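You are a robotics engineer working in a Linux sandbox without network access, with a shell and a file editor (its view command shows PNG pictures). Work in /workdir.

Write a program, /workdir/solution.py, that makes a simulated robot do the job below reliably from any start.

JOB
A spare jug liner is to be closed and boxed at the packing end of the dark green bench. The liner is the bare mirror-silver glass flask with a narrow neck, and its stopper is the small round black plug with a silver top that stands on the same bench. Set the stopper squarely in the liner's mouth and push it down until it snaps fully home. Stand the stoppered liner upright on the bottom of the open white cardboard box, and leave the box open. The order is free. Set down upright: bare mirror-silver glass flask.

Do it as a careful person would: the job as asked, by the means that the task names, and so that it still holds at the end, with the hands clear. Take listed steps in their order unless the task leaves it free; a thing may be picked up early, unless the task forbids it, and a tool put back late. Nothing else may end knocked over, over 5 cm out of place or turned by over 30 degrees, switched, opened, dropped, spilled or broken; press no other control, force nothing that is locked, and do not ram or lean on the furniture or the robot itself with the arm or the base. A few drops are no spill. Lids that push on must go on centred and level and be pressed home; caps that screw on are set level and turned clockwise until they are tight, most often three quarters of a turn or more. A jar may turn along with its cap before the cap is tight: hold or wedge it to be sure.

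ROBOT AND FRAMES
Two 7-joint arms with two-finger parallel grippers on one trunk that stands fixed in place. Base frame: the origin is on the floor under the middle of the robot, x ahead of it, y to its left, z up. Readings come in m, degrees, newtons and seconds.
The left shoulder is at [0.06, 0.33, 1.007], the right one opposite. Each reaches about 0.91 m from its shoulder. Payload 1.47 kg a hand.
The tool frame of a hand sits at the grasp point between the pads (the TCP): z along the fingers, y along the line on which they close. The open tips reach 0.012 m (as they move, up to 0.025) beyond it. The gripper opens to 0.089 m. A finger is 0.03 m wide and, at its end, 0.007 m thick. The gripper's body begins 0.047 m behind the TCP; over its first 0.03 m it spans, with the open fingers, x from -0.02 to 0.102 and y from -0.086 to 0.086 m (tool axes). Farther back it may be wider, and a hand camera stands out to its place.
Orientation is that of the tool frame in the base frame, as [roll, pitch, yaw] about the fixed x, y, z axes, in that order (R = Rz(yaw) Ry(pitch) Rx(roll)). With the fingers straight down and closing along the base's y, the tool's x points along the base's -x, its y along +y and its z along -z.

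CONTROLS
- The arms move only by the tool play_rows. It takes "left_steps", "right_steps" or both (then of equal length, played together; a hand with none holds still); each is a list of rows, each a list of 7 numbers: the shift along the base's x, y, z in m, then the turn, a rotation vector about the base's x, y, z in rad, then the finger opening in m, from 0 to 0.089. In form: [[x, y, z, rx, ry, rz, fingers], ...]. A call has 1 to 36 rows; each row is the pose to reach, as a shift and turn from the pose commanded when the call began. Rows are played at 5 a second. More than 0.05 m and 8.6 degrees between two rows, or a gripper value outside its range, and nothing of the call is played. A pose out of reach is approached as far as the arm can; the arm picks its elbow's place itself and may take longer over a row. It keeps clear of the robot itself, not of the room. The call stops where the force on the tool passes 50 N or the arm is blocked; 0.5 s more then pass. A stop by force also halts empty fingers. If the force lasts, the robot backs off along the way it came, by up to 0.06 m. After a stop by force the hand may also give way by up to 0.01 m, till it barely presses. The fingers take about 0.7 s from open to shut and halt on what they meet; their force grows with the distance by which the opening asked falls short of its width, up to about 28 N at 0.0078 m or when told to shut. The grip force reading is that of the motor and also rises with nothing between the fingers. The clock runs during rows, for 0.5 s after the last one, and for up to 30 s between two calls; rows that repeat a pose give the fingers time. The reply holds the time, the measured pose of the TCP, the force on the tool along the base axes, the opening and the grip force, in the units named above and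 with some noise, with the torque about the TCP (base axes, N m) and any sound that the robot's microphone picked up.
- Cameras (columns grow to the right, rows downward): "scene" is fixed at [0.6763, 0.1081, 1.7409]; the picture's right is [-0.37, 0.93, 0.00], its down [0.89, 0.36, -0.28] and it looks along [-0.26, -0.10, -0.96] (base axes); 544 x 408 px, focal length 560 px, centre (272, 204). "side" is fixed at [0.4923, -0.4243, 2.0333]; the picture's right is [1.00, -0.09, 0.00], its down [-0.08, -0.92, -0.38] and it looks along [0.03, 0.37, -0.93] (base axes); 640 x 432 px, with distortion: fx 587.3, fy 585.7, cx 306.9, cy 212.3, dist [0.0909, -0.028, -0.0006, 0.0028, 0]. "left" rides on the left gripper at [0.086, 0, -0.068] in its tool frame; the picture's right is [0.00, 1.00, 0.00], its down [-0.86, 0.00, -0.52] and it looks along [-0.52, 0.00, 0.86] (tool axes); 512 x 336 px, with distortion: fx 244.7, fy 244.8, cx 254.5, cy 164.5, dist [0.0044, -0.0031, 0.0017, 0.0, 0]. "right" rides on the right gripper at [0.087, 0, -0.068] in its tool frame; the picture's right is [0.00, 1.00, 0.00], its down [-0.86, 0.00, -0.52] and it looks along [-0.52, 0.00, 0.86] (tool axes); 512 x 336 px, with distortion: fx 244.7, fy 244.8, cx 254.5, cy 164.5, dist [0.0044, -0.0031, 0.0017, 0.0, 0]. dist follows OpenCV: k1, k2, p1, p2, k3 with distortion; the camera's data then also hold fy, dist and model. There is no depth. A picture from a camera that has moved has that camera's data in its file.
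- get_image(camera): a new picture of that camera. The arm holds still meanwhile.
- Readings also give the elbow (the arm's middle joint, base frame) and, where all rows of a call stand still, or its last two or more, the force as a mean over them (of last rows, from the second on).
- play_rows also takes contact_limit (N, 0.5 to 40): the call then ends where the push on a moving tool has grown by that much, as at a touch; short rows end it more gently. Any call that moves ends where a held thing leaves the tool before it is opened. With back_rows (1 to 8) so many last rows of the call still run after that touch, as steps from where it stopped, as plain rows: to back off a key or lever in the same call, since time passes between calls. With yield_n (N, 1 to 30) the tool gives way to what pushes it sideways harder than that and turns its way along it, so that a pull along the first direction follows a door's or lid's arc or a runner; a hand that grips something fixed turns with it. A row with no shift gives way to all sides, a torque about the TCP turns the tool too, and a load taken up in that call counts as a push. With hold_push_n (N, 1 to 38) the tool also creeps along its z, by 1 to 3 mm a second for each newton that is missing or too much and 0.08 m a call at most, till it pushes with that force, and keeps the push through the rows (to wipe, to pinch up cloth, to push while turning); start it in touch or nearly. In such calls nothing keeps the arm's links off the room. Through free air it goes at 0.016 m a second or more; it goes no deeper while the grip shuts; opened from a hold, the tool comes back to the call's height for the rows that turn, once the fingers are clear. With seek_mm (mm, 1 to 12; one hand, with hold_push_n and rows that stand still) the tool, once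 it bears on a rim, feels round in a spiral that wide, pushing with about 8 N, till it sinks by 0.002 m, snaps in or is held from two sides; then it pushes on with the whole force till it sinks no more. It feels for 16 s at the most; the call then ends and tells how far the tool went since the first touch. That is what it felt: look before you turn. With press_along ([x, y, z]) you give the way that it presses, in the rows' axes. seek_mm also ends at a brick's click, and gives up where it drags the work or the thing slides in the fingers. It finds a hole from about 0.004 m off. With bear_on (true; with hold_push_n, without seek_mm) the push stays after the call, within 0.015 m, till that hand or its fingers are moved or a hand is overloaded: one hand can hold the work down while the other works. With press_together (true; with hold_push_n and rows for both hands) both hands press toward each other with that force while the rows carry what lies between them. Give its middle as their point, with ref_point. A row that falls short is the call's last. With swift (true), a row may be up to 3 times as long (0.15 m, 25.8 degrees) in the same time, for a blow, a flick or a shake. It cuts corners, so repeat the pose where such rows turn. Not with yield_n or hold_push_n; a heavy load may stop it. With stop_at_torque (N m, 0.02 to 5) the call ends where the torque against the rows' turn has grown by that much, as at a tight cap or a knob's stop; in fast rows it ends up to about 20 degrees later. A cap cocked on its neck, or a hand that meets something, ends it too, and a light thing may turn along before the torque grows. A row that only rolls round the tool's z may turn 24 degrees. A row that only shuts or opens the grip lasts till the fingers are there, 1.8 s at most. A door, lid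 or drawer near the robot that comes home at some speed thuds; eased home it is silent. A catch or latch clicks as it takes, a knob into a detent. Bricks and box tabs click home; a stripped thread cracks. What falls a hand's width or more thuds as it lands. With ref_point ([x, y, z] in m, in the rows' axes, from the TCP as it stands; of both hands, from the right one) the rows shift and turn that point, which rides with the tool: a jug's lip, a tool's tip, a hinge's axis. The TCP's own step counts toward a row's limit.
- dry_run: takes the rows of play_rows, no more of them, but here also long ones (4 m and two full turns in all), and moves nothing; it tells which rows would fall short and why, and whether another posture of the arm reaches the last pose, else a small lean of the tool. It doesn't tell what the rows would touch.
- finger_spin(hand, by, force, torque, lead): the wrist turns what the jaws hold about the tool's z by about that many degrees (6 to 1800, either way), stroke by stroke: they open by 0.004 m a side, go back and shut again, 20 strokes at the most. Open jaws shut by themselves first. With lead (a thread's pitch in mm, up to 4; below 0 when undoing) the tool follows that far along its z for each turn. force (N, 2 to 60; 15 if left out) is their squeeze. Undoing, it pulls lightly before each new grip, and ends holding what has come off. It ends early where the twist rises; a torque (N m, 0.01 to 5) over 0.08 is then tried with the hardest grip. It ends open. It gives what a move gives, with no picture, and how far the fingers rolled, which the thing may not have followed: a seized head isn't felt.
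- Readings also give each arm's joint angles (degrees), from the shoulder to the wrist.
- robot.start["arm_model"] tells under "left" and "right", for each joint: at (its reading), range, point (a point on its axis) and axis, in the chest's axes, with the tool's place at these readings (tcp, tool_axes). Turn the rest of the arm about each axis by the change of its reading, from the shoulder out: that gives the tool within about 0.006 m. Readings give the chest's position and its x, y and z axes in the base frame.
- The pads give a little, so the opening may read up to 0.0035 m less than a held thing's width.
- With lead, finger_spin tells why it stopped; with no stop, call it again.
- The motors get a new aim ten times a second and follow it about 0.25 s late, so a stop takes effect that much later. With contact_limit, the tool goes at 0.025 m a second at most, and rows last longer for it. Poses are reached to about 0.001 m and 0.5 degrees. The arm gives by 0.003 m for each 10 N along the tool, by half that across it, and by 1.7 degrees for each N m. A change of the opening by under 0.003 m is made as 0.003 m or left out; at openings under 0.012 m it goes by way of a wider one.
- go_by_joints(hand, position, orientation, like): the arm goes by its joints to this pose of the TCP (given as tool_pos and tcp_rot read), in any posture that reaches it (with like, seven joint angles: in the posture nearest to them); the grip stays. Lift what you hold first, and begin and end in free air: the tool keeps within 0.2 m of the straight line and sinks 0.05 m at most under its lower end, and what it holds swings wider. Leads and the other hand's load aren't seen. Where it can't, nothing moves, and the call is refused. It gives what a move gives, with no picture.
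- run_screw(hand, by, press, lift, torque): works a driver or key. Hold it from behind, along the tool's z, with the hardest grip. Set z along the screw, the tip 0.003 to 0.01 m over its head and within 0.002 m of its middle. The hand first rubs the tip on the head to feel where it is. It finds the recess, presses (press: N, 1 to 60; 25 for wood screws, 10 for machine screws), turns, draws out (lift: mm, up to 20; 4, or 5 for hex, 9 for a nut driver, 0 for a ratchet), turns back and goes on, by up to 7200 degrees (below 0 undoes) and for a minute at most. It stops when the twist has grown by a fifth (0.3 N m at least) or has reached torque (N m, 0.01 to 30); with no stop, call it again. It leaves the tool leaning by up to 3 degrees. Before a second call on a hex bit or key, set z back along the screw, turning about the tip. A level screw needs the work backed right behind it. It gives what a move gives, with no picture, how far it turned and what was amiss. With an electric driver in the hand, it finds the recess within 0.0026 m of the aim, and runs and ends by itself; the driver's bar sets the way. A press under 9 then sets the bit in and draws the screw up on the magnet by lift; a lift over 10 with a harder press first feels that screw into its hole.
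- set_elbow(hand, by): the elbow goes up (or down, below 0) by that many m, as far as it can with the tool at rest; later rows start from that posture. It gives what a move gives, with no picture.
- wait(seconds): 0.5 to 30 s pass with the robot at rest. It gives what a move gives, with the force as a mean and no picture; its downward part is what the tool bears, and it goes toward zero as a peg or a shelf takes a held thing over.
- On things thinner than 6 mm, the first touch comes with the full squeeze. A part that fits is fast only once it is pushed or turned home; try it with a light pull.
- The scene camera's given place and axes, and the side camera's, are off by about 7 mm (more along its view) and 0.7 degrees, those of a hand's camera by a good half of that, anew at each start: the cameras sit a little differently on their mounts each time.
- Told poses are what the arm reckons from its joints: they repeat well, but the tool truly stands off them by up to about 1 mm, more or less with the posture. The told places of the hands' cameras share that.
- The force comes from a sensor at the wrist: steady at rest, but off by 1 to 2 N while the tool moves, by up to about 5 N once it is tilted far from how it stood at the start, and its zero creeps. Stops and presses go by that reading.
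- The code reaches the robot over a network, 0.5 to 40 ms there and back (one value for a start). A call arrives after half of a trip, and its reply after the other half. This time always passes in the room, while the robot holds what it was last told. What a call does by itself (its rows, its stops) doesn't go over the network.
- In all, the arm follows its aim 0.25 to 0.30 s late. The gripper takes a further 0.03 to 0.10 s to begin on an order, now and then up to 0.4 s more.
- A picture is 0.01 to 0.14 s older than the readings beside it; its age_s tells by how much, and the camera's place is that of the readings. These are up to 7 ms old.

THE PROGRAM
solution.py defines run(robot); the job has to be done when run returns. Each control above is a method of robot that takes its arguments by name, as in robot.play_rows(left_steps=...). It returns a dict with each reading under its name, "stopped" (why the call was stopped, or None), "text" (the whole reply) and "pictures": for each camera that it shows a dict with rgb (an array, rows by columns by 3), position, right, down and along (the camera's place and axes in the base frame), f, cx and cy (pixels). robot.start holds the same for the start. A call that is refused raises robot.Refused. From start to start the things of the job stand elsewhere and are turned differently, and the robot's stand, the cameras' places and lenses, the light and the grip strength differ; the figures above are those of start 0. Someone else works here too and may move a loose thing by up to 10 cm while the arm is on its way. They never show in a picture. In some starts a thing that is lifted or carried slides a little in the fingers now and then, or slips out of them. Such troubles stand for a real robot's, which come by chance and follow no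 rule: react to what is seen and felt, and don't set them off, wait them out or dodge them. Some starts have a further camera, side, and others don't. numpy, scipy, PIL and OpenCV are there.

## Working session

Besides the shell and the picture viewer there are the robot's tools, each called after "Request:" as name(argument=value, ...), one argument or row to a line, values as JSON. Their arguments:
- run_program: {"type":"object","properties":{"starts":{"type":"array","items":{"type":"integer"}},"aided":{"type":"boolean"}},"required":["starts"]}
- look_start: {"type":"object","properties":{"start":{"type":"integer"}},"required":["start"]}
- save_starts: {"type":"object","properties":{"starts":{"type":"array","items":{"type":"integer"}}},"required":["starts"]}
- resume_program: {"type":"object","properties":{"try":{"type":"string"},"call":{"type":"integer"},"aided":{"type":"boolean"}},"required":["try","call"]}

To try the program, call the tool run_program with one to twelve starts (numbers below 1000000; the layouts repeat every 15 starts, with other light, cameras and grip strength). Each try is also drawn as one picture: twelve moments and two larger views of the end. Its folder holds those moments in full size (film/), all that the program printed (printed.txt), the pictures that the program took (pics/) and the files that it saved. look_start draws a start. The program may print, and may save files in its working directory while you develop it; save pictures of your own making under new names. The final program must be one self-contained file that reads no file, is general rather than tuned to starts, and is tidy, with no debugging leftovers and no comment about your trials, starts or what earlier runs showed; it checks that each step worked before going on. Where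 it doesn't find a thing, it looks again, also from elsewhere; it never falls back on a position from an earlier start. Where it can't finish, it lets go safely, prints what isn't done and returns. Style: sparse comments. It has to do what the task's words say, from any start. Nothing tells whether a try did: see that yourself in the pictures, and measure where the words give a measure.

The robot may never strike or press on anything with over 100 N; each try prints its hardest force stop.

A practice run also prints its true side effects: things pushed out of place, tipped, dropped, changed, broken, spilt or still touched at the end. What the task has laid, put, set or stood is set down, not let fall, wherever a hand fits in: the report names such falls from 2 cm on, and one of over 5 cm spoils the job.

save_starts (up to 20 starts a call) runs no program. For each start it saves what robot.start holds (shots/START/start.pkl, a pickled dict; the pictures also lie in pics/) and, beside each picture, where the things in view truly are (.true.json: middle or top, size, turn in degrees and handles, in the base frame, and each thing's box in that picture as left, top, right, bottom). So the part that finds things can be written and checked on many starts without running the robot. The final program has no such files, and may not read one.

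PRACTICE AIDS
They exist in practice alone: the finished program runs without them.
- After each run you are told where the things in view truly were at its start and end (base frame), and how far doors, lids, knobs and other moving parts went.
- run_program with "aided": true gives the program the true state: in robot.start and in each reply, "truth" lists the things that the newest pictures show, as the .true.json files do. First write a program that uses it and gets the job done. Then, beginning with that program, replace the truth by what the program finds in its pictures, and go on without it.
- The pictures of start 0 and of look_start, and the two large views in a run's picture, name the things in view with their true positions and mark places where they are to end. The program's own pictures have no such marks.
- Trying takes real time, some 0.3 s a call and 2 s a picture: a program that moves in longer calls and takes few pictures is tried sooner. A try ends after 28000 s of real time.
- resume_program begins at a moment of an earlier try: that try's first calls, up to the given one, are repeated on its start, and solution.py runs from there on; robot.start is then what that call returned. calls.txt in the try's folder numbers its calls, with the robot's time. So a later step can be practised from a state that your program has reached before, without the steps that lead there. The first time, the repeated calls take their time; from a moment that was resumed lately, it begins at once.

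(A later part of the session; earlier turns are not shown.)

```bash
cd /workdir; cat src/d_plan.py src/e_see.py
```

```text
# ---------------------------------------------------------------- choosing grips and views

def best_station(hand, places, tilt, rises, level, skip, near, **holding):
    """The best pose at one of these places, judged along the way straight up from it.

    Up to the rise `level` the tool may not lean. Gives (merit, pose, clearance).
    """
    poses = np.array([[*place, yaw, tilt] for place in places for yaw in hand.yaws(places[0])])
    column = np.repeat(poses[:, None], len(rises), 1)
    column[..., 2] += rises
    free, lean, stretch = (v.reshape(len(poses), -1) for v in hand.room(column.reshape(-1, 5), skip, **holding))
    low = np.asarray(rises) <= level
    free = np.where(lean[:, low].max(1) > 0, -0.1, free.min(1))
    merit = (np.minimum(free, 0.012) + 0.35 * np.clip(free, 0.012, 0.025)
             + 0.1 * np.minimum(WRIST_REACH - stretch[:, low].max(1), 0.03)
             - 6e-5 * lean.max(1) - 6e-6 * np.abs(poses[:, 3] - near)
             - 0.05 * np.linalg.norm(poses[:, :3] - places[0], axis=1))
    best = merit.argmax()
    return merit[best], poses[best], free[best]


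def plan_pick(hand, foot, tilt):
    return best_station(hand, [foot + GRIP_HEIGHT * UP], tilt, [0, 0.02, 0.04, 0.06], 0.02,
                        ('stopper',), hand.pose[3])


def plan_insert(hand, grip, near):
    """Where the stopper's foot goes in the mouth."""
    point, load = load_of(grip, False)
    return best_station(hand, [hand.world.liner + SEATED * UP], grip[3], [0, 0.02, 0.04, 0.06], 0.03,
                        ('stopper', 'liner'), near, point=point, load=load, opening=WIDE)


def plan_boxing(hand, grip, near):
    """Where the liner's belly goes in the box."""
    box = hand.world.box
    middle = np.array([box[0], box[1], BENCH + BOX_FLOOR + BELLY])
    places = [middle + a * heading(box[2]) + b * heading(box[2] + 90)
              for a, b in grid((0, -0.012, 0.012, -0.024, 0.024), (0, -0.008, 0.008))]
    point, load = load_of(grip, True)
    return best_station(hand, places, grip[3], [0, 0.02, 0.045, 0.07, 0.1, 0.14, 0.18, 0.22, BOX_RISE], 0.01,
                        ('stopper', 'liner'), near, point=point, load=load, opening=RELEASE)


def plan_transfer(hands, plan_place):
    """The hand and the pose for taking the stopper so that it can also be put where it goes.

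    Also gives the clearance of that choice.
    """
    best = (-np.inf, None, None, 0)
    for hand, tilt in itertools.product(hands, (0, -10, 10, -18, 18, -26, 26, -34)):
        merit, pose, free = plan_pick(hand, hand.world.stopper, tilt)
        cost = 8e-5 * abs(tilt)
        if free > 0 and merit - cost > best[0]:
            other, _, other_free = plan_place(hand, np.array([0, 0, 0, tilt]), pose[3])
            if min(merit, other) - cost > best[0]:
                best = (min(merit, other) - cost, hand, pose, min(free, other_free))
    if best[3] < 0.001:
        raise Setback('no grip leaves room for the hand')
    return best[1:]


def plan_view(hand, target, distance, yaw, skip=()):
    """A pose near this yaw from which the hand's camera has a free view of the target."""
    options = grid(hand.yaws(target, 20), (0, -15, 15, 30, 45), (12, 22, 34), (1, 1.25, 1.6))
    if hand.load is not None:
        options = options[options[:, 2] < 25]
    aside = np.radians(options[:, 2])
    sight = np.column_stack([-np.sin(aside), 0 * aside, np.cos(aside)]) * (distance * options[:, 3:])
    axes = Rotation.from_euler('yz', np.column_stack([180 - options[:, 1], options[:, 0]]), degrees=True).as_matrix()
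    place = target + np.einsum('nij,nj->ni', axes, hand.point - CAMERA_MOUNT - sight)
    poses = np.column_stack([place, options[:, :2]])
    free, lean, _ = hand.room(poses)
    toward = np.einsum('nij,nj->ni', axes, -sight)
    rays = target + toward[:, None] * np.linspace(0.15, 1, 14)[:, None]
    open_view = hand.world.distance(rays, ('bench', 'liner', 'stopper', *skip)).min(1)
    slant = np.degrees(np.arccos(unit(toward)[:, 2]))
    cost = (np.abs(options[:, 0] - yaw) + 1.5 * np.abs(options[:, 1]) + np.abs(options[:, 2] - 22)
            + 3 * np.maximum(slant - 30, 0) + 100 * (options[:, 3] - 1)
            + 8000 * np.maximum(0.025 - open_view, 0) + 5000 * np.maximum(0.03 - free, 0))
    cost[(free < 0.012) | (lean > 0)] = np.inf
    if not np.isfinite(cost.min()):
        raise Setback(f'the {hand.name} hand cannot get a view')
    return poses[cost.argmin()]


# ---------------------------------------------------------------- pictures

class View:
    """A picture with its camera, that camera's [shift, turn] on its mount, and the doubt left in m."""

    def __init__(self, picture, mount, doubt):
        self.picture, self.mount, self.doubt = picture, mount, doubt
        self.position = np.array(picture['position'])
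        self.axes = np.column_stack([picture['right'], picture['down'], picture['along']])
        rgb = cv2.GaussianBlur(np.asarray(picture['rgb'], np.float32), (0, 0), 0.7)
        self.image = rgb / np.percentile(rgb, 90)
        self.valid = np.zeros(rgb.shape[:2], np.float32)
        self.valid[3:-3, 3:-3] = 1

    def project(self, points, mount=None):
        mount = self.mount if mount is None else mount
        local = ((points - self.position) @ self.axes - mount[:3]) @ turn(mount[3:])
        x, y = np.moveaxis(np.clip(local[..., :2] / np.maximum(local[..., 2:], 1e-3), -1.4, 1.4), -1, 0)
        lens = self.picture
        k1, k2, p1, p2, k3 = lens.get('dist', np.zeros(5))
        r2 = x * x + y * y
        gain = 1 + r2 * (k1 + r2 * (k2 + r2 * k3))
        return np.stack([lens['cx'] + lens['f'] * (x * gain + 2 * p1 * x * y + p2 * (r2 + 2 * x * x)),
                         lens['cy'] + lens.get('fy', lens['f']) * (y * gain + 2 * p2 * x * y + p1 * (r2 + 2 * y * y))], -1)

    def blind(self, spheres):
        """Leave out what these spheres hide."""
        for centre, radius in zip(spheres[:, :3], spheres[:, 3] + 0.004):
            if (centre - self.position) @ self.axes[:, 2] > radius + 0.005:
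                hull = cv2.convexHull(self.project(centre + radius * BALL).astype(np.int32))
                cv2.fillConvexPoly(self.valid, hull, 0)

    def sample(self, pixels, image=None):
        flat = pixels.reshape(-1, *pixels.shape[-2:]).astype(np.float32)
        values = cv2.remap(self.image if image is None else image, flat, None, cv2.INTER_LINEAR,
                           borderMode=cv2.BORDER_REPLICATE)
        return values.reshape(*pixels.shape[:-1], *values.shape[2:])

    def sees(self, pixels):
        return self.sample(pixels, self.valid) > 0.99

    def edges(self, pixels, normals, signs, reach):
        """The offset along each normal of the best edge within reach, and its contrast."""
        offsets = np.arange(-np.ceil(reach) - 1.5, np.ceil(reach) + 1.6, 0.5)
        line = pixels[:, None] + offsets[:, None] * normals[:, None]
        tangents = normals[:, None, ::-1] * [1, -1]
        profile = np.mean([self.sample(line + k * tangents) for k in (-1.5, 0, 1.5)], 0)
        strength, contrast = colour_step(profile[:, :-4], profile[:, 4:], signs[:, None])
        inner = offsets[3:-3]
        before, here, after = strength[:, :-2], strength[:, 1:-1], strength[:, 2:]
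        merit = np.sqrt(contrast[:, 1:-1]) * np.exp(-0.5 * (inner / reach) ** 2) * ((here >= before) & (here > after))
        best = np.arange(len(pixels)), merit.argmax(1)
        bend = np.minimum(before[best] - 2 * here[best] + after[best], -1e-9)
        offset = inner[best[1]] + np.clip(0.25 * (before[best] - after[best]) / bend, -0.25, 0.25)
        return offset, contrast[:, 1:-1][best] * (merit[best] > 0)


def colour_step(inside, outside, signs):
    """The size of a step in colour, and its contrast; 0 where the step goes against its sign."""
    change = outside - inside
    grey = change.mean(-1)
    size = np.sqrt(grey ** 2 + 4 * ((change - grey[..., None]) ** 2).mean(-1)) * (signs * grey >= 0)
    return size, size / ((inside + outside).mean(-1) / 2 + 0.15)


def circles(outline, count=48):
    around = heading(np.arange(count) * 360 / count)
    return np.concatenate([radius * around + height * UP for radius, height in outline])


BALL = circles([(np.cos(a), np.sin(a)) for a in np.radians([-70, -35, 0, 35, 70])], 10)


class Round:
    """Outlines of a round thing. `place` turns the fitted values into its foot and its axes."""

    def __init__(self, parts, rings, place):
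        self.parts, self.rings, self.place = parts, rings, place

    def points(self, values, marks):
        foot, axes = self.place(values)
        return foot + marks @ axes.T

    def outline(self, values, view):
        """Pairs of nearby marks on the visible outlines, and the sign of each edge."""
        pixels = [view.project(self.points(values, circles(part))).astype(np.float32) for part, _ in self.parts]
        hulls = [cv2.convexHull(p, returnPoints=False)[:, 0] for p in pixels]
        first, second, signs = [], [], []
        for index, (part, sign) in enumerate(self.parts):
            marks = circles(part)[hulls[index]]
            ahead = np.roll(marks, -1, 0)
            shown = [all(cv2.pointPolygonTest(pixels[k][hulls[k]], tuple(map(float, p)), True) < -3
                         for k in range(len(hulls)) if k != index and (k < index or len(self.rings) == 0))
                     for p in view.project(self.points(values, (marks + ahead) / 2))]
            first.append(marks[shown])
            second.append(ahead[shown])
            signs.append(np.full(sum(shown), sign))
        foot, axes = self.place(values)
        for ring, sign in self.rings:
            if unit(view.position - foot - ring[1] * axes[:, 2]) @ axes[:, 2] > 0.15:
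                marks = circles([ring])[::-1]
                first.append(marks)
                second.append(np.roll(marks, -1, 0))
                signs.append(np.full(len(marks), sign))
        return np.concatenate(first), np.concatenate(second), np.concatenate(signs)


class Box:
    """Edges of the box. A mark is [plate, along it, up it], in parts of the plate's size."""

    def points(self, values, marks):
        foot, along, up, half, height = (np.array(v)[marks[:, 0].astype(int)] for v in zip(*box_plates(values)))
        return foot + along * (half * marks[:, 1])[:, None] + up * (height * marks[:, 2])[:, None]

    def outline(self, values, view):
        first, second = [], []
        for plate in range(8):
            lines = [((-1, 0), (1, 0), 10), ((1, 0), (1, 1), 8)] if plate < 4 else \
                [((-1, 0), (1, 0), 12), ((-1, 1), (1, 1), 14), ((1, 0), (1, 1), 5), ((-1, 0), (-1, 1), 5)]
            for a, b, count in lines:
                marks = np.linspace((plate, *a), (plate, *b), count + 3)[1:-1]
                first.append(marks[:-1])
                second.append(marks[1:])
        first, second = np.concatenate(first), np.concatenate(second)
        shown = ~hidden_by_box(self.points(values, (first + second) / 2), view.position, values)
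        return first[shown], second[shown], np.zeros(shown.sum())


def hidden_by_box(points, eye, box):
    hidden = np.zeros(points.shape[:-1], bool)
    rays = unit(eye - points)
    for foot, along, up, half, height in box_plates(box):
        normal = np.cross(along, up)
        slope = rays @ normal
        run = (foot - points) @ normal / np.where(np.abs(slope) < 1e-6, 1e-6, slope)
        hit = points + run[..., None] * rays - foot
        hidden |= (run > 0.012) & (np.abs(hit @ along) < half + 0.002) & (np.abs(hit @ up - height / 2) < height / 2 + 0.002)
    return hidden


def trace(shape, values, view):
    """The shape's marks that the view shows, with their pixels, normals and signs."""
    first, second, signs = shape.outline(values, view)
    a, b = (view.project(shape.points(values, marks)) for marks in (first, second))
    keep = view.sees((a + b) / 2)
    return ((first + second) / 2)[keep], ((a + b) / 2)[keep], unit(b - a)[keep, ::-1] * [1, -1], signs[keep]


def nudge(shape, values, view, offsets):
    """The offset values at which the shape's outline lies best on edges."""
    marks, pixels, normals, signs = trace(shape, values, view)
    if len(marks) < FEWEST_MARKS:
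        return values
    slopes = [(view.project(shape.points(values + 1e-4 * step, marks))
               - view.project(shape.points(values, marks))) / 1e-4 for step in np.eye(len(values))]
    moved = pixels + np.tensordot(offsets, slopes, 1)
    contrast = colour_step(view.sample(moved - 1.5 * normals), view.sample(moved + 1.5 * normals), signs)[1]
    return values + offsets[np.minimum(contrast, 0.5).mean(1).argmax()]


class Sighting:
    """The edges that a view shows near the outline of a shape."""

    def __init__(self, shape, values, view, reach=2):
        self.shape, self.view = shape, view
        self.marks, self.pixels, self.normals, signs = trace(shape, values, view)
        self.weights = self.hits = np.zeros(0)
        if len(signs):
            offsets, contrast = view.edges(self.pixels, self.normals, signs, reach)
            self.pixels = self.pixels + offsets[:, None] * self.normals
            self.weights = np.clip((contrast - 0.04) / 0.12, 0, 1)
            self.hits = self.weights * (np.abs(offsets) < 1.3)

    def errors(self, values, mount=None):
        pixels = self.view.project(self.shape.points(values, self.marks), mount)
        return np.sum((pixels - self.pixels) * self.normals, 1)


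def adjust(errors_at, weights, start, centre, spread, scale):
    """Robust Gauss-Newton on pixel errors, with a Gaussian prior."""
    values = start.copy()
    for _ in range(3):
        errors = errors_at(values)
        slopes = np.column_stack([(errors_at(values + 1e-3 * step) - errors) / 1e-3 for step in np.diag(spread)])
        trust = 0.25 * weights / (1 + (errors / scale) ** 2) ** 2
        normal = slopes.T @ (slopes * trust[:, None]) + np.eye(len(values))
        values -= spread * np.linalg.solve(normal, slopes.T @ (trust * errors) + (values - centre) / spread)
    return values


def fit(shape, values, spread, views, reaches=(4, 3, 2)):
    """Fit the shape to the views; gives its values and the share of its outline that lies on edges."""
    values, spread = np.array(values, float), np.array(spread, float)
    centre = values.copy()
    for reach in (*reaches, 0):
        found = [Sighting(shape, values, view, reach or 2) for view in views]
        hits = np.concatenate([s.hits for s in found])
        if len(hits) < FEWEST_MARKS:
            return values, 0.0
        if not reach:
            return values, hits.mean()
        values = adjust(lambda v: np.concatenate([s.errors(v) for s in found]),
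                        np.concatenate([s.weights for s in found]), values, centre, spread, reach / 2)


class Track:
    """The values of a thing for as long as it stays put, and what was believed of them before."""

    def __init__(self, centre, spread):
        self.centre, self.spread = np.array(centre, float), np.array(spread, float)
        self.values = self.centre.copy()


class Camera:
    """A camera whose mount is estimated together with the things that it has seen."""

    def __init__(self, doubt):
        self.doubt = doubt
        self.reset()

    def reset(self):
        self.mount, self.sightings, self.calibrated = np.zeros(6), [], False

    def learn(self, track, sighting):
        self.sightings.append((track, sighting))
        tracks = list(dict.fromkeys(t for t, _ in self.sightings))
        ends = 6 + np.cumsum([len(t.values) for t in tracks])
        parts = {t: slice(end - len(t.values), end) for t, end in zip(tracks, ends)}
        values = np.concatenate([self.mount, *(t.values for t in tracks)])
        centre = np.concatenate([np.zeros(6), *(t.centre for t in tracks)])
        spread = np.concatenate([MOUNT_SPREAD, *(t.spread for t in tracks)])
        weights = np.concatenate([s.weights for _, s in self.sightings])
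        for scale in (30, 4, 1.2):
            values = adjust(lambda v: np.concatenate([s.errors(v[parts[t]], v[:6]) for t, s in self.sightings]),
                            weights, values, centre, spread, scale)
        self.mount[:] = values[:6]
        for t in tracks:
            t.values = values[parts[t]]


def standing(v):
    return np.asarray(v), np.eye(3)


def in_hand(tcp, axes):
    def place(grip):
        foot, upright = gripped(grip)
        return tcp + axes @ foot, axes @ upright
    return place


def rim_shape():
    return Round([([RIM], -1)], [(MOUTH, 1)], standing)


def stopper_shape(place=standing):
    return Round([(CAP, 0), (COLLAR, 0), (PLUG, 0)], [(DOME, -1)], place)
```

```bash
cd /workdir; cat src/f_find.py src/g_job.py src/z_dev.py
```

```text
# ---------------------------------------------------------------- searching the bench

def lattice(area, cell, height, margin=0):
    xs, ys = (low + cell * np.arange(-margin, round((high - low) / cell) + margin) for low, high in area)
    return np.stack(np.broadcast_arrays(xs[:, None], ys, height), -1)


def edge_layer(view, points):
    """The view laid on a level plane: its edges' strengths and directions, and where it sees."""
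    pixels = view.project(points)
    red, green, blue = np.moveaxis(view.sample(pixels), -1, 0)
    grey = (red + green + blue) / 3
    slopes = [dx + 1j * dy for dx, dy in map(np.gradient, (grey, 1.5 * (green - grey)))]
    slope = np.where(np.abs(slopes[0]) > np.abs(slopes[1]), *slopes)
    contrast = np.abs(slope) / (grey + 0.15)
    seen = ndimage.minimum_filter(view.sees(pixels), 3)
    return seen * contrast ** 2 / (contrast ** 2 + 0.04 ** 2), slope / (np.abs(slope) + 1e-9), seen


def template_scores(view, templates, area, cell, slack):
    """How well each template fits at each place of the area, and what share of it is in view.

    A template has rows of [x, y, height, normal in degrees, sign of the edge].
    """
    margin = int(max(np.abs(t[:, :2]).max() for t in templates) / cell) + 2
    layers, responses = {}, {}
    rows, columns = lattice(area, cell, 0.0).shape[:2]
    scores, shares = np.zeros((2, len(templates), rows, columns), np.float32)
    for template, score, share in zip(templates, scores, shares):
        for x, y, height, normal, sign in template:
            key = (round(height, 2), round(normal / 10) * 10 % (360 if sign else 180), sign)
            if key[0] not in layers:
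                layers[key[0]] = edge_layer(view, lattice(area, cell, height, margin))
            strength, direction, seen = layers[key[0]]
            if key not in responses:
                cosine = (direction * np.complex64(np.exp(-1j * np.radians(key[1])))).real
                aligned = np.square(np.square(np.square(cosine))) * (sign * cosine >= 0)
                responses[key] = cv2.dilate(strength * (aligned - (0.15 if sign else 0.27)),
                                            np.ones((slack, slack), np.uint8))
            i, j = margin + round(x / cell), margin + round(y / cell)
            score += responses[key][i:i + rows, j:j + columns]
            share += seen[i:i + rows, j:j + columns]
        score /= len(template)
        share /= len(template)
    return scores, shares


def search(views, templates, area, cell, slack=1, count=4):
    """The best places for the templates over all views, as (score, template's number, x, y)."""
    total, weight = 0, 0.5
    for view in views:
        scores, shares = template_scores(view, templates, area, cell, slack)
        size = 2 * round(view.doubt / cell) + 1
        blurred = ndimage.maximum_filter(scores, (1, size, size))
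        total, weight = total + 0.9 * blurred + 0.1 * scores, weight + shares
    total = total / weight
    best, which = total.max(0), total.argmax(0)
    places, found = lattice(area, cell, 0.0)[..., :2], []
    for _ in range(count):
        index = np.unravel_index(best.argmax(), best.shape)
        found.append((best[index], which[index], *places[index]))
        best[np.linalg.norm(places - places[index], axis=-1) < 0.04] = -1
    return found


def ring_template(level, rings):
    angles = np.arange(0, 360, 10.0)
    return np.concatenate([np.column_stack([radius * heading(angles) + (level + height) * UP, angles, sign + 0 * angles])
                           for (radius, height), sign in rings])


def box_template(yaw):
    rows = []
    for (foot, along, up, half, height), wall in zip(box_plates([0, 0, yaw, *FLAP_ANGLES])[4:], BOX_WALLS):
        for part, rise in itertools.product(np.linspace(-0.9, 0.9, 7), (0, height)):
            rows.append([*(foot + part * half * along + rise * up), yaw + wall[0], 0])
    return np.array(rows)


def find_jugs(views, box):
    """Points of the space over the bench that is black in every view of it."""
    heights = np.arange(0.02, 0.21, 0.03)
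    points = np.stack([lattice(((0.44, 0.95), (-0.6, 0.65)), 0.008, BENCH + height) for height in heights])
    bench = lattice(((0.5, 0.8), (-0.3, 0.3)), 0.02, BENCH)
    seen_by, clear_in = np.zeros((2, *points.shape[:3]))
    for view in views:
        red, green, blue = np.moveaxis(view.sample(view.project(bench)), -1, 0)
        greenish = view.sees(view.project(bench)) & (green > 1.25 * red) & (green > 1.05 * blue)
        if greenish.sum() < 20:
            continue
        black = (view.image.max(2) < 0.55 * np.median(green[greenish])).astype(np.uint8)
        black = cv2.morphologyEx(black, cv2.MORPH_CLOSE, np.ones((11, 11), np.uint8))
        black = cv2.dilate(black, np.ones((9, 9), np.uint8)).astype(np.float32)
        pixels = view.project(points)
        seen = view.sees(pixels) & ~hidden_by_box(points, view.position, box)
        seen_by += seen
        clear_in += seen & (view.sample(pixels, black) < 0.5)
    dark = (seen_by >= 2) & (clear_in == 0)
    lumps = ndimage.label(dark)[0]
    bulky = np.unique(lumps[ndimage.binary_erosion(dark, np.ones((3, 7, 7)))])
    return points[np.isin(lumps, bulky)]


# ---------------------------------------------------------------- the job

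SURVEYS = [{'left': [(0.70, 0.32, 0), (0.62, 0.10, 0)], 'right': [(0.64, -0.02, 0), (0.66, -0.27, 0)]},
           {'left': [(0.62, 0.25, 120), (0.60, -0.02, 170)], 'right': [(0.60, 0.05, 150), (0.64, -0.2, 110)]}]
NEARBY = grid(np.arange(-12, 13) * 0.0015, np.arange(-12, 13) * 0.0015, [0])
SLIDES = grid(np.arange(-6, 7) * 0.0015, (-0.002, 0, 0.002), np.arange(-11, 6) * 0.0015, [0])
BOX_SHIFTS = grid(np.arange(-5, 6) * 0.003, np.arange(-5, 6) * 0.003, (-3, 0, 3), [0], [0], [0], [0])
HOPS = np.concatenate([0.0023 * heading(np.arange(0, 360, 60)), 0.0043 * heading(np.arange(15, 360, 30))])


def footing(place):
    return Track(place, [0.05, 0.05, 0.0006])


class Job:
    def __init__(self, robot):
        self.robot, self.world = robot, World()
        self.hands = [Hand(robot, name, self.world) for name in ('left', 'right')]
        self.cameras = {name: Camera(0.008 if name in ('left', 'right') else 0.014)
                        for name in robot.start['pictures']}
        self.closed = self.boxed = False
        self.origin = None

    # ---- looking

    def look(self, name):
        camera = self.cameras[name]
        view = View(self.robot.get_image(camera=name)['pictures'][name], camera.mount, camera.doubt)
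        for hand in self.hands:
            view.blind(hand.jaws() if hand.name == name else hand.body())
        return view

    def look_at(self, hand, target, distance, yaw, skip=()):
        """Bring the hand's camera to a view of the target; a load is measured and left out of the view."""
        hand.travel(plan_view(hand, target, distance, yaw, skip))
        return self.look_past_load(hand)

    def look_past_load(self, hand):
        view = self.look(hand.name)
        if hand.grip is not None:
            self.measure_grip(hand, view)
            view.blind(carried(hand.load, *hand.measured()))
        return view

    def measure_grip(self, hand, view):
        if not hand.holds_cap():
            raise Setback('the stopper has left the fingers')
        shape = stopper_shape(in_hand(*hand.measured()))
        grip, support = fit(shape, nudge(shape, hand.grip, view, SLIDES), [0.005, 0.0007, 0.005, 0.3], [view])
        if support < 0.55:
            turned = np.concatenate([SLIDES + [0, 0, 0, angle] for angle in (-16, -8, 8, 16)])
            other = fit(shape, nudge(shape, hand.grip, view, turned), [0.005, 0.0007, 0.005, 5], [view])
            if other[1] > support + 0.12:
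                grip, support = other
        if support > 0.3:
            hand.hold(grip, self.closed)

    def locate(self, hand, shape, track, view):
        """Refine the place of a standing thing, and the camera's mount with it."""
        camera = self.cameras[hand.name]
        place, support = fit(shape, nudge(shape, track.values, view, NEARBY), [0.01, 0.01, 0.005], [view])
        seen_before = any(t is track for t, _ in camera.sightings)
        allowed = 0.006 if camera.calibrated else 0.018
        if support < 0.42 or (seen_before and np.linalg.norm((place - track.values)[:2]) > allowed):
            raise Setback('a thing is not where it was seen before')
        camera.learn(track, Sighting(shape, place, view))
        return track.values.copy()

    def walk_round(self, hand, shape, foot, height):
        """Look at a standing thing from three sides, which calibrates the hand's camera; gives its track."""
        camera, track = self.cameras[hand.name], footing(foot)
        for yaw in hand.yaws(foot)[[16, 9, 2][2 * camera.calibrated:]]:
            self.locate(hand, shape, track, self.look_at(hand, track.values + height * UP, 0.16, yaw))
        camera.calibrated = True
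        return track

    def refit_box(self, views, spread):
        box, support = fit(Box(), nudge(Box(), self.world.box, views[-1], BOX_SHIFTS), spread, views, (6, 4, 3, 2))
        if support < 0.4:
            raise Setback('the box is not where it was seen before')
        self.world.box = box

    def inspect_box(self, hand):
        top = np.array([*self.world.box[:2], BENCH + 0.22])
        self.refit_box([self.look_at(hand, top, 0.3, hand.pose[3], ('box',))], [0.01, 0.01, 3, 2, 6, 2, 6])

    def survey(self):
        """Find everything afresh, from further places if need be."""
        for hand in self.hands:
            hand.park()
        views = [self.look(name) for name in self.cameras if name not in ('left', 'right')]
        for stations in SURVEYS:
            self.world.forget()
            for hand in self.hands:
                if hand.grip is None:
                    for x, y, aside in stations[hand.name]:
                        target = np.array([x, y, BENCH + 0.1])
                        views.append(self.look_at(hand, target, 0.45, hand.bearing(target) + hand.side * (35 + aside)))
                    hand.park()
            missing = self.interpret(views)
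            if not missing:
                return
        raise Setback(f'the {missing} was not found')

    def interpret(self, views):
        """Fill the world from these views; gives the name of a thing that they do not show."""
        world = self.world
        yaws = np.arange(0, 180, 4.0)
        score, index, x, y = search(views, [box_template(yaw) for yaw in yaws], BENCH_AREA, 0.005, 2)[0]
        if score < 0.3:
            return 'box'
        near = [view for view in views if view.doubt < 0.01]
        world.box = fit(Box(), [x, y, yaws[index], *FLAP_ANGLES], [0.008, 0.008, 2, 1, 4, 1, 4], near, (7, 5, 3))[0]
        jugs = find_jugs(views, world.box)
        world.jugs = spatial.cKDTree(jugs) if len(jugs) else None

        def best(level, rings):
            for score, _, x, y in search(views, [ring_template(level, rings)], BENCH_AREA, 0.002):
                if world.jugs is None or world.jugs.query([x, y, BENCH + 0.11])[0] > 0.02:
                    return score, np.array([x, y, level])
            return 0, None

        holding = any(hand.grip is not None for hand in self.hands)
        if holding and self.closed:
            return None
        cap = [(CAP[1], 0), (DOME, -1)]
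        open_score, liner = (0, None) if self.closed else best(BENCH, [(RIM, -1), (MOUTH, 1)])
        if open_score < 0.33:
            score, seated = (0, None) if holding else best(BENCH + SEATED, cap)
            if score < 0.24:
                return 'liner'
            world.liner, world.stopper, self.closed = seated - SEATED * UP, seated, True
            return None
        world.liner = liner
        if not holding:
            score, world.stopper = best(BENCH, cap)
            if score < 0.22:
                return 'stopper'
        return None

    # ---- handling

    def choose_hand(self, plan_place, prepare):
        """The hand for the next carry, once its own camera has seen what matters."""
        prepared = []
        while True:
            hand, pose, free = plan_transfer(self.hands, plan_place)
            if hand in prepared:
                return hand, pose
            self.hands[hand is self.hands[0]].park()
            prepare(hand, free)
            prepared.append(hand)

    def place_stopper(self, foot):
        self.world.stopper = foot
        if self.closed:
            self.world.liner = foot - SEATED * UP

    def take(self, hand, pose, plan_place):
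        """Grip the stopper by its cap and lift it; gives the weight that came with it."""
        world, shape, track = self.world, stopper_shape(), footing(self.world.stopper)
        view = self.look_at(hand, world.stopper + 0.05 * UP, 0.15, pose[3])
        self.place_stopper(self.locate(hand, shape, track, view))
        pose = plan_transfer([hand], plan_place)[1]
        hand.travel(raised(pose, 0.05))
        self.place_stopper(self.locate(hand, shape, track, self.look(hand.name)))
        pose[:2] = world.stopper[:2]
        empty = hand.force()
        hand.move([raised(pose, 0.04), pose], step=0.012, contact_limit=5)
        hand.fingers(0)
        if not hand.holds_cap():
            raise Setback('the fingers did not close on the cap')
        self.origin = world.stopper.copy()
        self.measure_first_grip(hand, pose[4])
        world.stopper = None
        if self.closed:
            world.liner = None
        hand.move(raised(hand.pose, 0.015), step=0.006)
        return (empty - hand.force())[2]

    def measure_first_grip(self, hand, tilt):
        """The stopper still stands, centred by the jaws, which also tells about the camera's mount."""
        view, shape = self.look(hand.name), stopper_shape(in_hand(*hand.measured()))
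        height = self.world.stopper[2] + GRIP_HEIGHT - hand.measured()[0][2]
        track = Track([0, 0, height, tilt], [0.005, 0.0005, 0.0007, 0.5])
        grip, support = fit(shape, nudge(shape, track.values, view, SLIDES), [0.005, 0.002, 0.004, 0.5], [view])
        if support > 0.4 and np.abs(grip - track.values)[:3].max() < 0.005:
            self.cameras[hand.name].learn(track, Sighting(shape, grip, view))
        hand.hold(track.values.copy(), self.closed)

    def put_back(self, hand):
        """Stand what the hand holds on the bench, close to where it was taken."""
        level = BENCH + BELLY * self.closed
        places = [np.array([self.origin[0] + dx, self.origin[1] + dy, level])
                  for dx, dy in grid((0, 0.03), (0, 0.035, -0.035, 0.07, -0.07))]
        _, pose, free = best_station(hand, places, hand.grip[3], [0, 0.03, 0.06], 0.03, (), hand.pose[3], opening=WIDE)
        if free < 0.001:
            raise Setback('there is no room to set the load down')
        hand.travel(raised(pose, 0.035))
        hand.touch_down(raised(pose, -0.012))
        self.world.stopper = np.array([*pose[:2], BENCH + SEATED * self.closed])
        self.place_stopper(self.world.stopper)
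        hand.let_go()

    def plan_end(self, hand, plan_place):
        _, end, free = plan_place(hand, hand.grip, hand.pose[3])
        if free < 0.001:
            self.put_back(hand)
            raise Setback('the grip leaves no room for the hand')
        return end

    def close_liner(self, hand):
        world, rim = self.world, rim_shape()

        def prepare(hand, free):
            world.liner = self.walk_round(hand, rim, world.liner, LINER_HEIGHT).values.copy()
            if free < 0.018 and box_distance(world.liner + LINER_HEIGHT * UP, world.box) < 0.15:
                self.inspect_box(hand)

        if hand is None:
            hand, pose = self.choose_hand(plan_insert, prepare)
            self.take(hand, pose, plan_insert)
        else:
            prepare(hand, 1)
        view = self.look_at(hand, world.liner + LINER_HEIGHT * UP, 0.185, self.plan_end(hand, plan_insert)[3])
        world.liner = self.locate(hand, rim, footing(world.liner), view)
        end = self.plan_end(hand, plan_insert)
        hand.travel(raised(end, 0.04))
        self.enter_mouth(hand, end)
        snapped = hand.press(33)
        self.closed = True
        self.place_stopper(np.array([*hand.pose[:2], BENCH + SEATED]))
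        hand.let_go()
        if not snapped:
            self.press_with_tips(hand)

    def enter_mouth(self, hand, end):
        """Lower the plug into the mouth; where it lands on the rim, feel round for the opening."""
        self.look_past_load(hand)
        end[4] = hand.grip[3]
        above = 0.03
        for hop in (np.zeros(3), *HOPS):
            aim = end + [*hop, 0, 0]
            hand.move([raised(hand.pose, end[2] + above - hand.pose[2]), raised(aim, above)], step=0.005)
            height = hand.touch_down(raised(aim, -0.01)) - 0.01
            if height > 0.006:
                self.look_past_load(hand)
                height = hand.pose[2] - end[2]
            if height < 0.007:
                return
            if height > 0.021:
                break
            above = height + 0.004
        hand.move(raised(hand.pose, 0.03), step=0.01)
        self.cameras[hand.name].reset()
        raise Setback('the plug did not find the mouth')

    def press_with_tips(self, hand):
        """Push on the stopper's top with the shut fingers, which cannot slide along it."""
        tilt = hand.pose[4]
        hand.fingers(0)
        hand.set_point([0.011 * np.clip(tilt / 10, -1, 1), 0, 0.025])
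        top = np.array([*(self.world.stopper + STOPPER_HEIGHT * UP), *hand.pose[3:]])
        hand.move(raised(top, 0.018), step=0.01)
        if not hand.follow(raised(top, -0.008), step=0.003, contact_limit=3):
            hand.press(38)
        hand.move(raised(top, 0.04), step=0.01)
        hand.set_point(np.zeros(3))
        hand.fingers(WIDE)

    def box_liner(self, hand):
        world = self.world

        def prepare(hand, _):
            if not self.cameras[hand.name].calibrated:
                self.place_stopper(self.walk_round(hand, stopper_shape(), world.stopper, 0.05).values.copy())
            self.inspect_box(hand)

        if hand is None:
            hand, pose = self.choose_hand(plan_boxing, prepare)
            if self.take(hand, pose, plan_boxing) < 1.5:
                if hand.holds_cap():
                    self.closed, world.liner = False, self.origin - SEATED * UP
                    hand.hold(hand.grip)
                    hand.move(raised(hand.pose, 0.03), step=0.01)
                raise Setback('the liner did not come up with its stopper')
        hand.travel(raised(self.plan_end(hand, plan_boxing), BOX_RISE))
        self.refit_box([self.look_past_load(hand)], [0.005, 0.005, 1.5, 1, 1, 1, 1])
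        end = self.plan_end(hand, plan_boxing)
        hand.travel(raised(end, BOX_RISE))
        hand.move(raised(end, 0.035), step=0.015, twist=3, contact_limit=7)
        if hand.touch_down(raised(end, -0.012)) > 0.042:
            raise Setback('the liner came to rest above the bottom of the box')
        self.place_stopper(np.array([*end[:2], BENCH + BOX_FLOOR + SEATED]))
        hand.let_go(RELEASE)
        hand.move(raised(hand.pose, 0.06), step=0.02)
        self.locate(hand, stopper_shape(), footing(world.stopper), self.look(hand.name))

    def stands_in_box(self):
        box, liner = self.world.box, self.world.liner
        if liner is None or not self.closed:
            return False
        offset = liner - [*box[:2], 0]
        return abs(offset @ heading(box[2])) < 0.06 and abs(offset @ heading(box[2] + 90)) < 0.04

    def holder(self):
        return next((hand for hand in self.hands if hand.grip is not None), None)

    def work(self):
        self.survey()
        if not self.closed:
            self.close_liner(self.holder())
        if not self.stands_in_box():
            self.box_liner(self.holder())
        self.boxed = self.stands_in_box()

    def back_off(self):
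        """Let things settle, open a hand that has lost its load, and rise clear of the bench."""
        for hand in self.hands:
            hand.force()
            if hand.opening == 0 and not (hand.grip is not None and hand.holds_cap()):
                hand.call('wait', seconds=2)
                hand.hold(None)
                hand.fingers(RELEASE)
            clear = TRAVEL_HEIGHT - (0 if hand.grip is None else 0.08)
            if hand.pose[2] < clear - 0.005:
                above = raised(hand.pose, clear - hand.pose[2])
                hand.follow(hand.route(above)[0], step=0.02)
            hand.opening = WIDE if hand.grip is None else 0


def run(robot):
    job, trouble = Job(robot), None
    for _ in range(7):
        try:
            job.back_off()
            job.work()
            break
        except Setback as setback:
            trouble = setback
            print(f'Setback: {setback}.')
    for step in (lambda: job.holder() and job.put_back(job.holder()), job.back_off, *(hand.park for hand in job.hands)):
        try:
            step()
        except Setback as setback:
            print(f'While clearing up: {setback}.')
    if job.boxed:
        print('Done: the stoppered liner stands upright in the open box.')
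    else:
        print(f'Not done: the liner is not {"" if job.closed else "stoppered and not "}standing in the box ({trouble}).')


import pickle, time, builtins, traceback
LOG=open('log.txt','w')
def log(*a): builtins.print(*a,file=LOG,flush=True)
def print(*a): builtins.print(*a); log(*a)
np.set_printoptions(precision=4,suppress=True,linewidth=200)
PICS=[]; JOB=[]
class Spy:
    def __init__(s, robot):
        s.r, s.start, s.Refused, s.n, s.seen = robot, robot.start, robot.Refused, 0, {}
        s.last = {}; s.note(robot.start, 'start', {})
    def note(s, r, name, k):
        prev = s.last; s.last = {**s.last, **r}
        for t in r.get('truth', []):
            if t['name'] in ('bare glass liner', 'jug stopper', 'jug box'):
                o = s.seen.get(t['name'])
                if o and (np.linalg.norm(np.subtract(o['centre'], t['centre'])) > 0.004 or abs(o['tilt']-t['tilt'])>3):
                    rel = []
                    for h in ('left', 'right'):
                        f = lambda st, th: Rotation.from_euler('xyz', st[h + '_tcp_rot'], degrees=True).as_matrix().T @ (np.array(th['centre']) - st[h + '_tool_pos'])
                        a, b = f(prev, o), f(s.last, t); rel.append((np.linalg.norm(a - b), a.round(3), b.round(3)))
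                    m = min(rel, key=lambda x: x[0])
                    if m[0] > 0.003: log('ODD', s.n, s.last['t'], t['name'], o['centre'], t['centre'], 'tilt', t['tilt'], 'yaw', o['yaw'], t['yaw'], 'L', prev['left_tool_pos'], s.last['left_tool_pos'], 'R', prev['right_tool_pos'], s.last['right_tool_pos'], m[1], m[2])
            s.seen[t['name']] = t
        if r.get('heard') or r.get('stopped'): log('   call', s.n, s.last['t'], name, r.get('heard'), str(r.get('stopped'))[:110])
        if name == 'get_image':
            tag = '/'.join(f.name for f in traceback.extract_stack()[-7:-4] if f.name not in ('g', 'f'))
            PICS.append(dict(tag=tag, n=s.n, cam=k['camera'], pic=r['pictures'][k['camera']], truth=dict(s.seen), state={a: v for a, v in s.last.items() if a not in ('pictures', 'truth', 'text')}))
    def __getattr__(s, name):
        def f(**k):
            r = getattr(s.r, name)(**k); s.n += 1; s.note(r, name, k); return r
        return f
def traced(owner, name, show):
    old = owner[name] if isinstance(owner, dict) else getattr(owner, name)
    def g(*a, **k):
        r = old(*a, **k); log(f'[{SPY.n}]', name, show(r, a)); return r
    owner.__setitem__(name, g) if isinstance(owner, dict) else setattr(owner, name, g)
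G = globals()
traced(G, 'fit', lambda r, a: (type(a[0]).__name__, r[0], round(float(r[1]), 2)))
traced(G, 'search', lambda r, a: np.array(r)[:3].round(3).tolist())
traced(G, 'plan_transfer', lambda r, a: (r[0].name, r[1], round(r[2], 4)))
traced(G, 'plan_view', lambda r, a: r)
traced(G, 'find_jugs', lambda r, a: len(r))
traced(Job, 'plan_end', lambda r, a: r)
traced(Job, 'take', lambda r, a: r)
traced(Job, 'locate', lambda r, a: (r, a[0].cameras[a[1].name].mount))
traced(Hand, 'touch_down', lambda r, a: r)
traced(Hand, 'press', lambda r, a: r)
real_run = run
old_survey = Job.survey
def limited(self):
    self.surveys = getattr(self, 'surveys', 0) + 1
    if self.surveys > 3: raise Setback('dev limit')
    old_survey(self)
Job.survey = limited
def run(robot):
    global SPY
    SPY = Spy(robot)
    try: real_run(SPY)
    finally:
        pickle.dump(PICS, open('pics.pkl', 'wb')); log('cpu', time.process_time())
```

```bash
cd /workdir; ls runs | tail -20; ls dev; cat dev/ins.py; cat dev/rep.py; cat dev/ds.py | head -60
```

```text
008_start6
008_start7
008_start8
008_start9
009_start0
009_start1
009_start9
010_start0
010_start1
011_start3
012_start3
013_start3
014_start0
014_start1
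014_start2
014_start4
014_start5
014_start6
014_start7
014_start8
ba.py
ba2.py
ds.py
geo.py
ins.py
lib0.py
m1.png
m2.png
mock.py
mont.py
mounts.pkl
plantest.py
rep.py
show.py
showrun.py
summ.py
t1.py
t2.py
t3.py
t4.py
from ds import *
np.set_printoptions(precision=1,suppress=True,linewidth=200)
for r in sys.argv[1:]:
    P=pickle.load(open(f'/workdir/runs/{r}/pics.pkl','rb')); L=open(f'/workdir/runs/{r}/log.txt').read().split('\n'); print(r)
    for e in P:
        if e['cam'] in('left','right') and e['state'][e['cam']+'_opening']<.075:
            p,R=tool(e); T=e['truth']; S=np.array(T['jug stopper']['centre']); Lc=np.array(T['bare glass liner']['centre']); y=R[:,1]; x=unit(np.cross(y,UP)); A=np.column_stack([x,np.cross(UP,x),UP])
            print(e['n'],e['tag'][-28:],'S-tcp',(S-p+(GRIP_HEIGHT-.0275)*UP)@A*1000,'tilt',T['jug stopper']['tilt'],'tooltilt',np.degrees(np.arcsin(R[:,2]@x)).round(1),'L-S',((Lc-S)@A*1000)[:2],'op',e['state'][e['cam']+'_opening'],[l.split('array')[1][1:] for l in L if l.startswith(f"[{e['n']}] fit ('Round")])
import sys,glob,re
for r in sorted(glob.glob(f'/workdir/runs/{sys.argv[1]}_*'),key=lambda s:int(s.split('start')[-1])):
    L=open(r+'/log.txt').read().split('\n'); print(r.split('/')[-1],[l for l in L if l.startswith('cpu')],'touch',[round(float(l.split()[-1])*1000,1) for l in L if 'touch_down' in l],'take',[round(float(l.split()[-1]),1) for l in L if '] take' in l],'press',[l.split()[-1] for l in L if '] press' in l],'free',[re.findall(r"'(\w+)'",l)[0][0]+str(round(1000*float(re.findall(r'float64\((.*?)\)',l)[0]))) for l in L if 'plan_transfer' in l],'minsup',min([float(l.split()[-1][:-1]) for l in L if "fit ('Round" in l] or [9]),[float(l.split()[-1][:-1]) for l in L if "fit ('Box" in l])
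    for l in L:
        if l.startswith(('ODD','Setback','While','Not')): print('    ',l[:290])
import sys,pickle,glob,time; sys.path.insert(0,'/workdir')
src=''.join(open(f'/workdir/src/{n}.py').read() for n in ['a_head','b_world','c_hand','d_plan','e_see','f_find'] if glob.glob(f'/workdir/src/{n}.py'))
exec(compile(src,'src','exec'))
np.set_printoptions(precision=2,suppress=True,linewidth=200)
RUNS=sorted(glob.glob('/workdir/runs/008_*')+glob.glob('/workdir/runs/007_start[012]'),key=lambda s:int(s.split('start')[-1]))
def tool(e):
    h=e['cam']; s=e['state']; return np.array(s[h+'_tool_pos']),Rotation.from_euler('xyz',s[h+'_tcp_rot'],degrees=True).as_matrix()
def mkview(e,mount,load=None):
    v=View(e['pic'],mount,0.008 if e['cam'] in('left','right') else 0.014)
    if e['cam'] in('left','right'):
        p,R=tool(e); sp=hand_spheres(e['state'][e['cam']+'_opening']); sp=sp[(np.abs(sp[:,1])>0.03)&(sp[:,3]<0.014)]
        if load is not None: sp=np.vstack([sp,load])
        v.blind(p+sp[:,:3]@R.T,sp[:,3]+0.004)
    return v
def draw(view,shape,values,sc=3,crop=None):
    im=np.clip(view.image[:,:,::-1],0,1)**0.7*255*(0.6+0.4*view.valid[...,None]); im=cv2.resize(im.astype(np.uint8),None,fx=sc,fy=sc,interpolation=cv2.INTER_CUBIC)
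    m=Sighting(shape,values,view,2)
    if len(m.marks):
        px=trace(shape,values,view)[1]
        for p,q,w in zip(px,m.pixels,m.weights):
            cv2.circle(im,tuple(((p+.5)*sc-.5).round().astype(int).tolist()),1,(0,0,255),-1)
            if w>.3: cv2.circle(im,tuple(((q+.5)*sc-.5).round().astype(int).tolist()),1,(0,255,255),-1)
        if crop:
            c=((px.min(0)+px.max(0))/2*sc); im=cv2.getRectSubPix(im,(crop,crop),(float(c[0]),float(c[1])))
    return im
def sheet(ims,n,name='/workdir/dev/m1.png'):
    H=max(i.shape[0] for i in ims);W=max(i.shape[1] for i in ims); out=np.zeros((H*((len(ims)+n-1)//n),W*n,3),np.uint8)
    for k,i in enumerate(ims): out[k//n*H:k//n*H+i.shape[0],k%n*W:k%n*W+i.shape[1]]=i
    cv2.imwrite(name,out)
```

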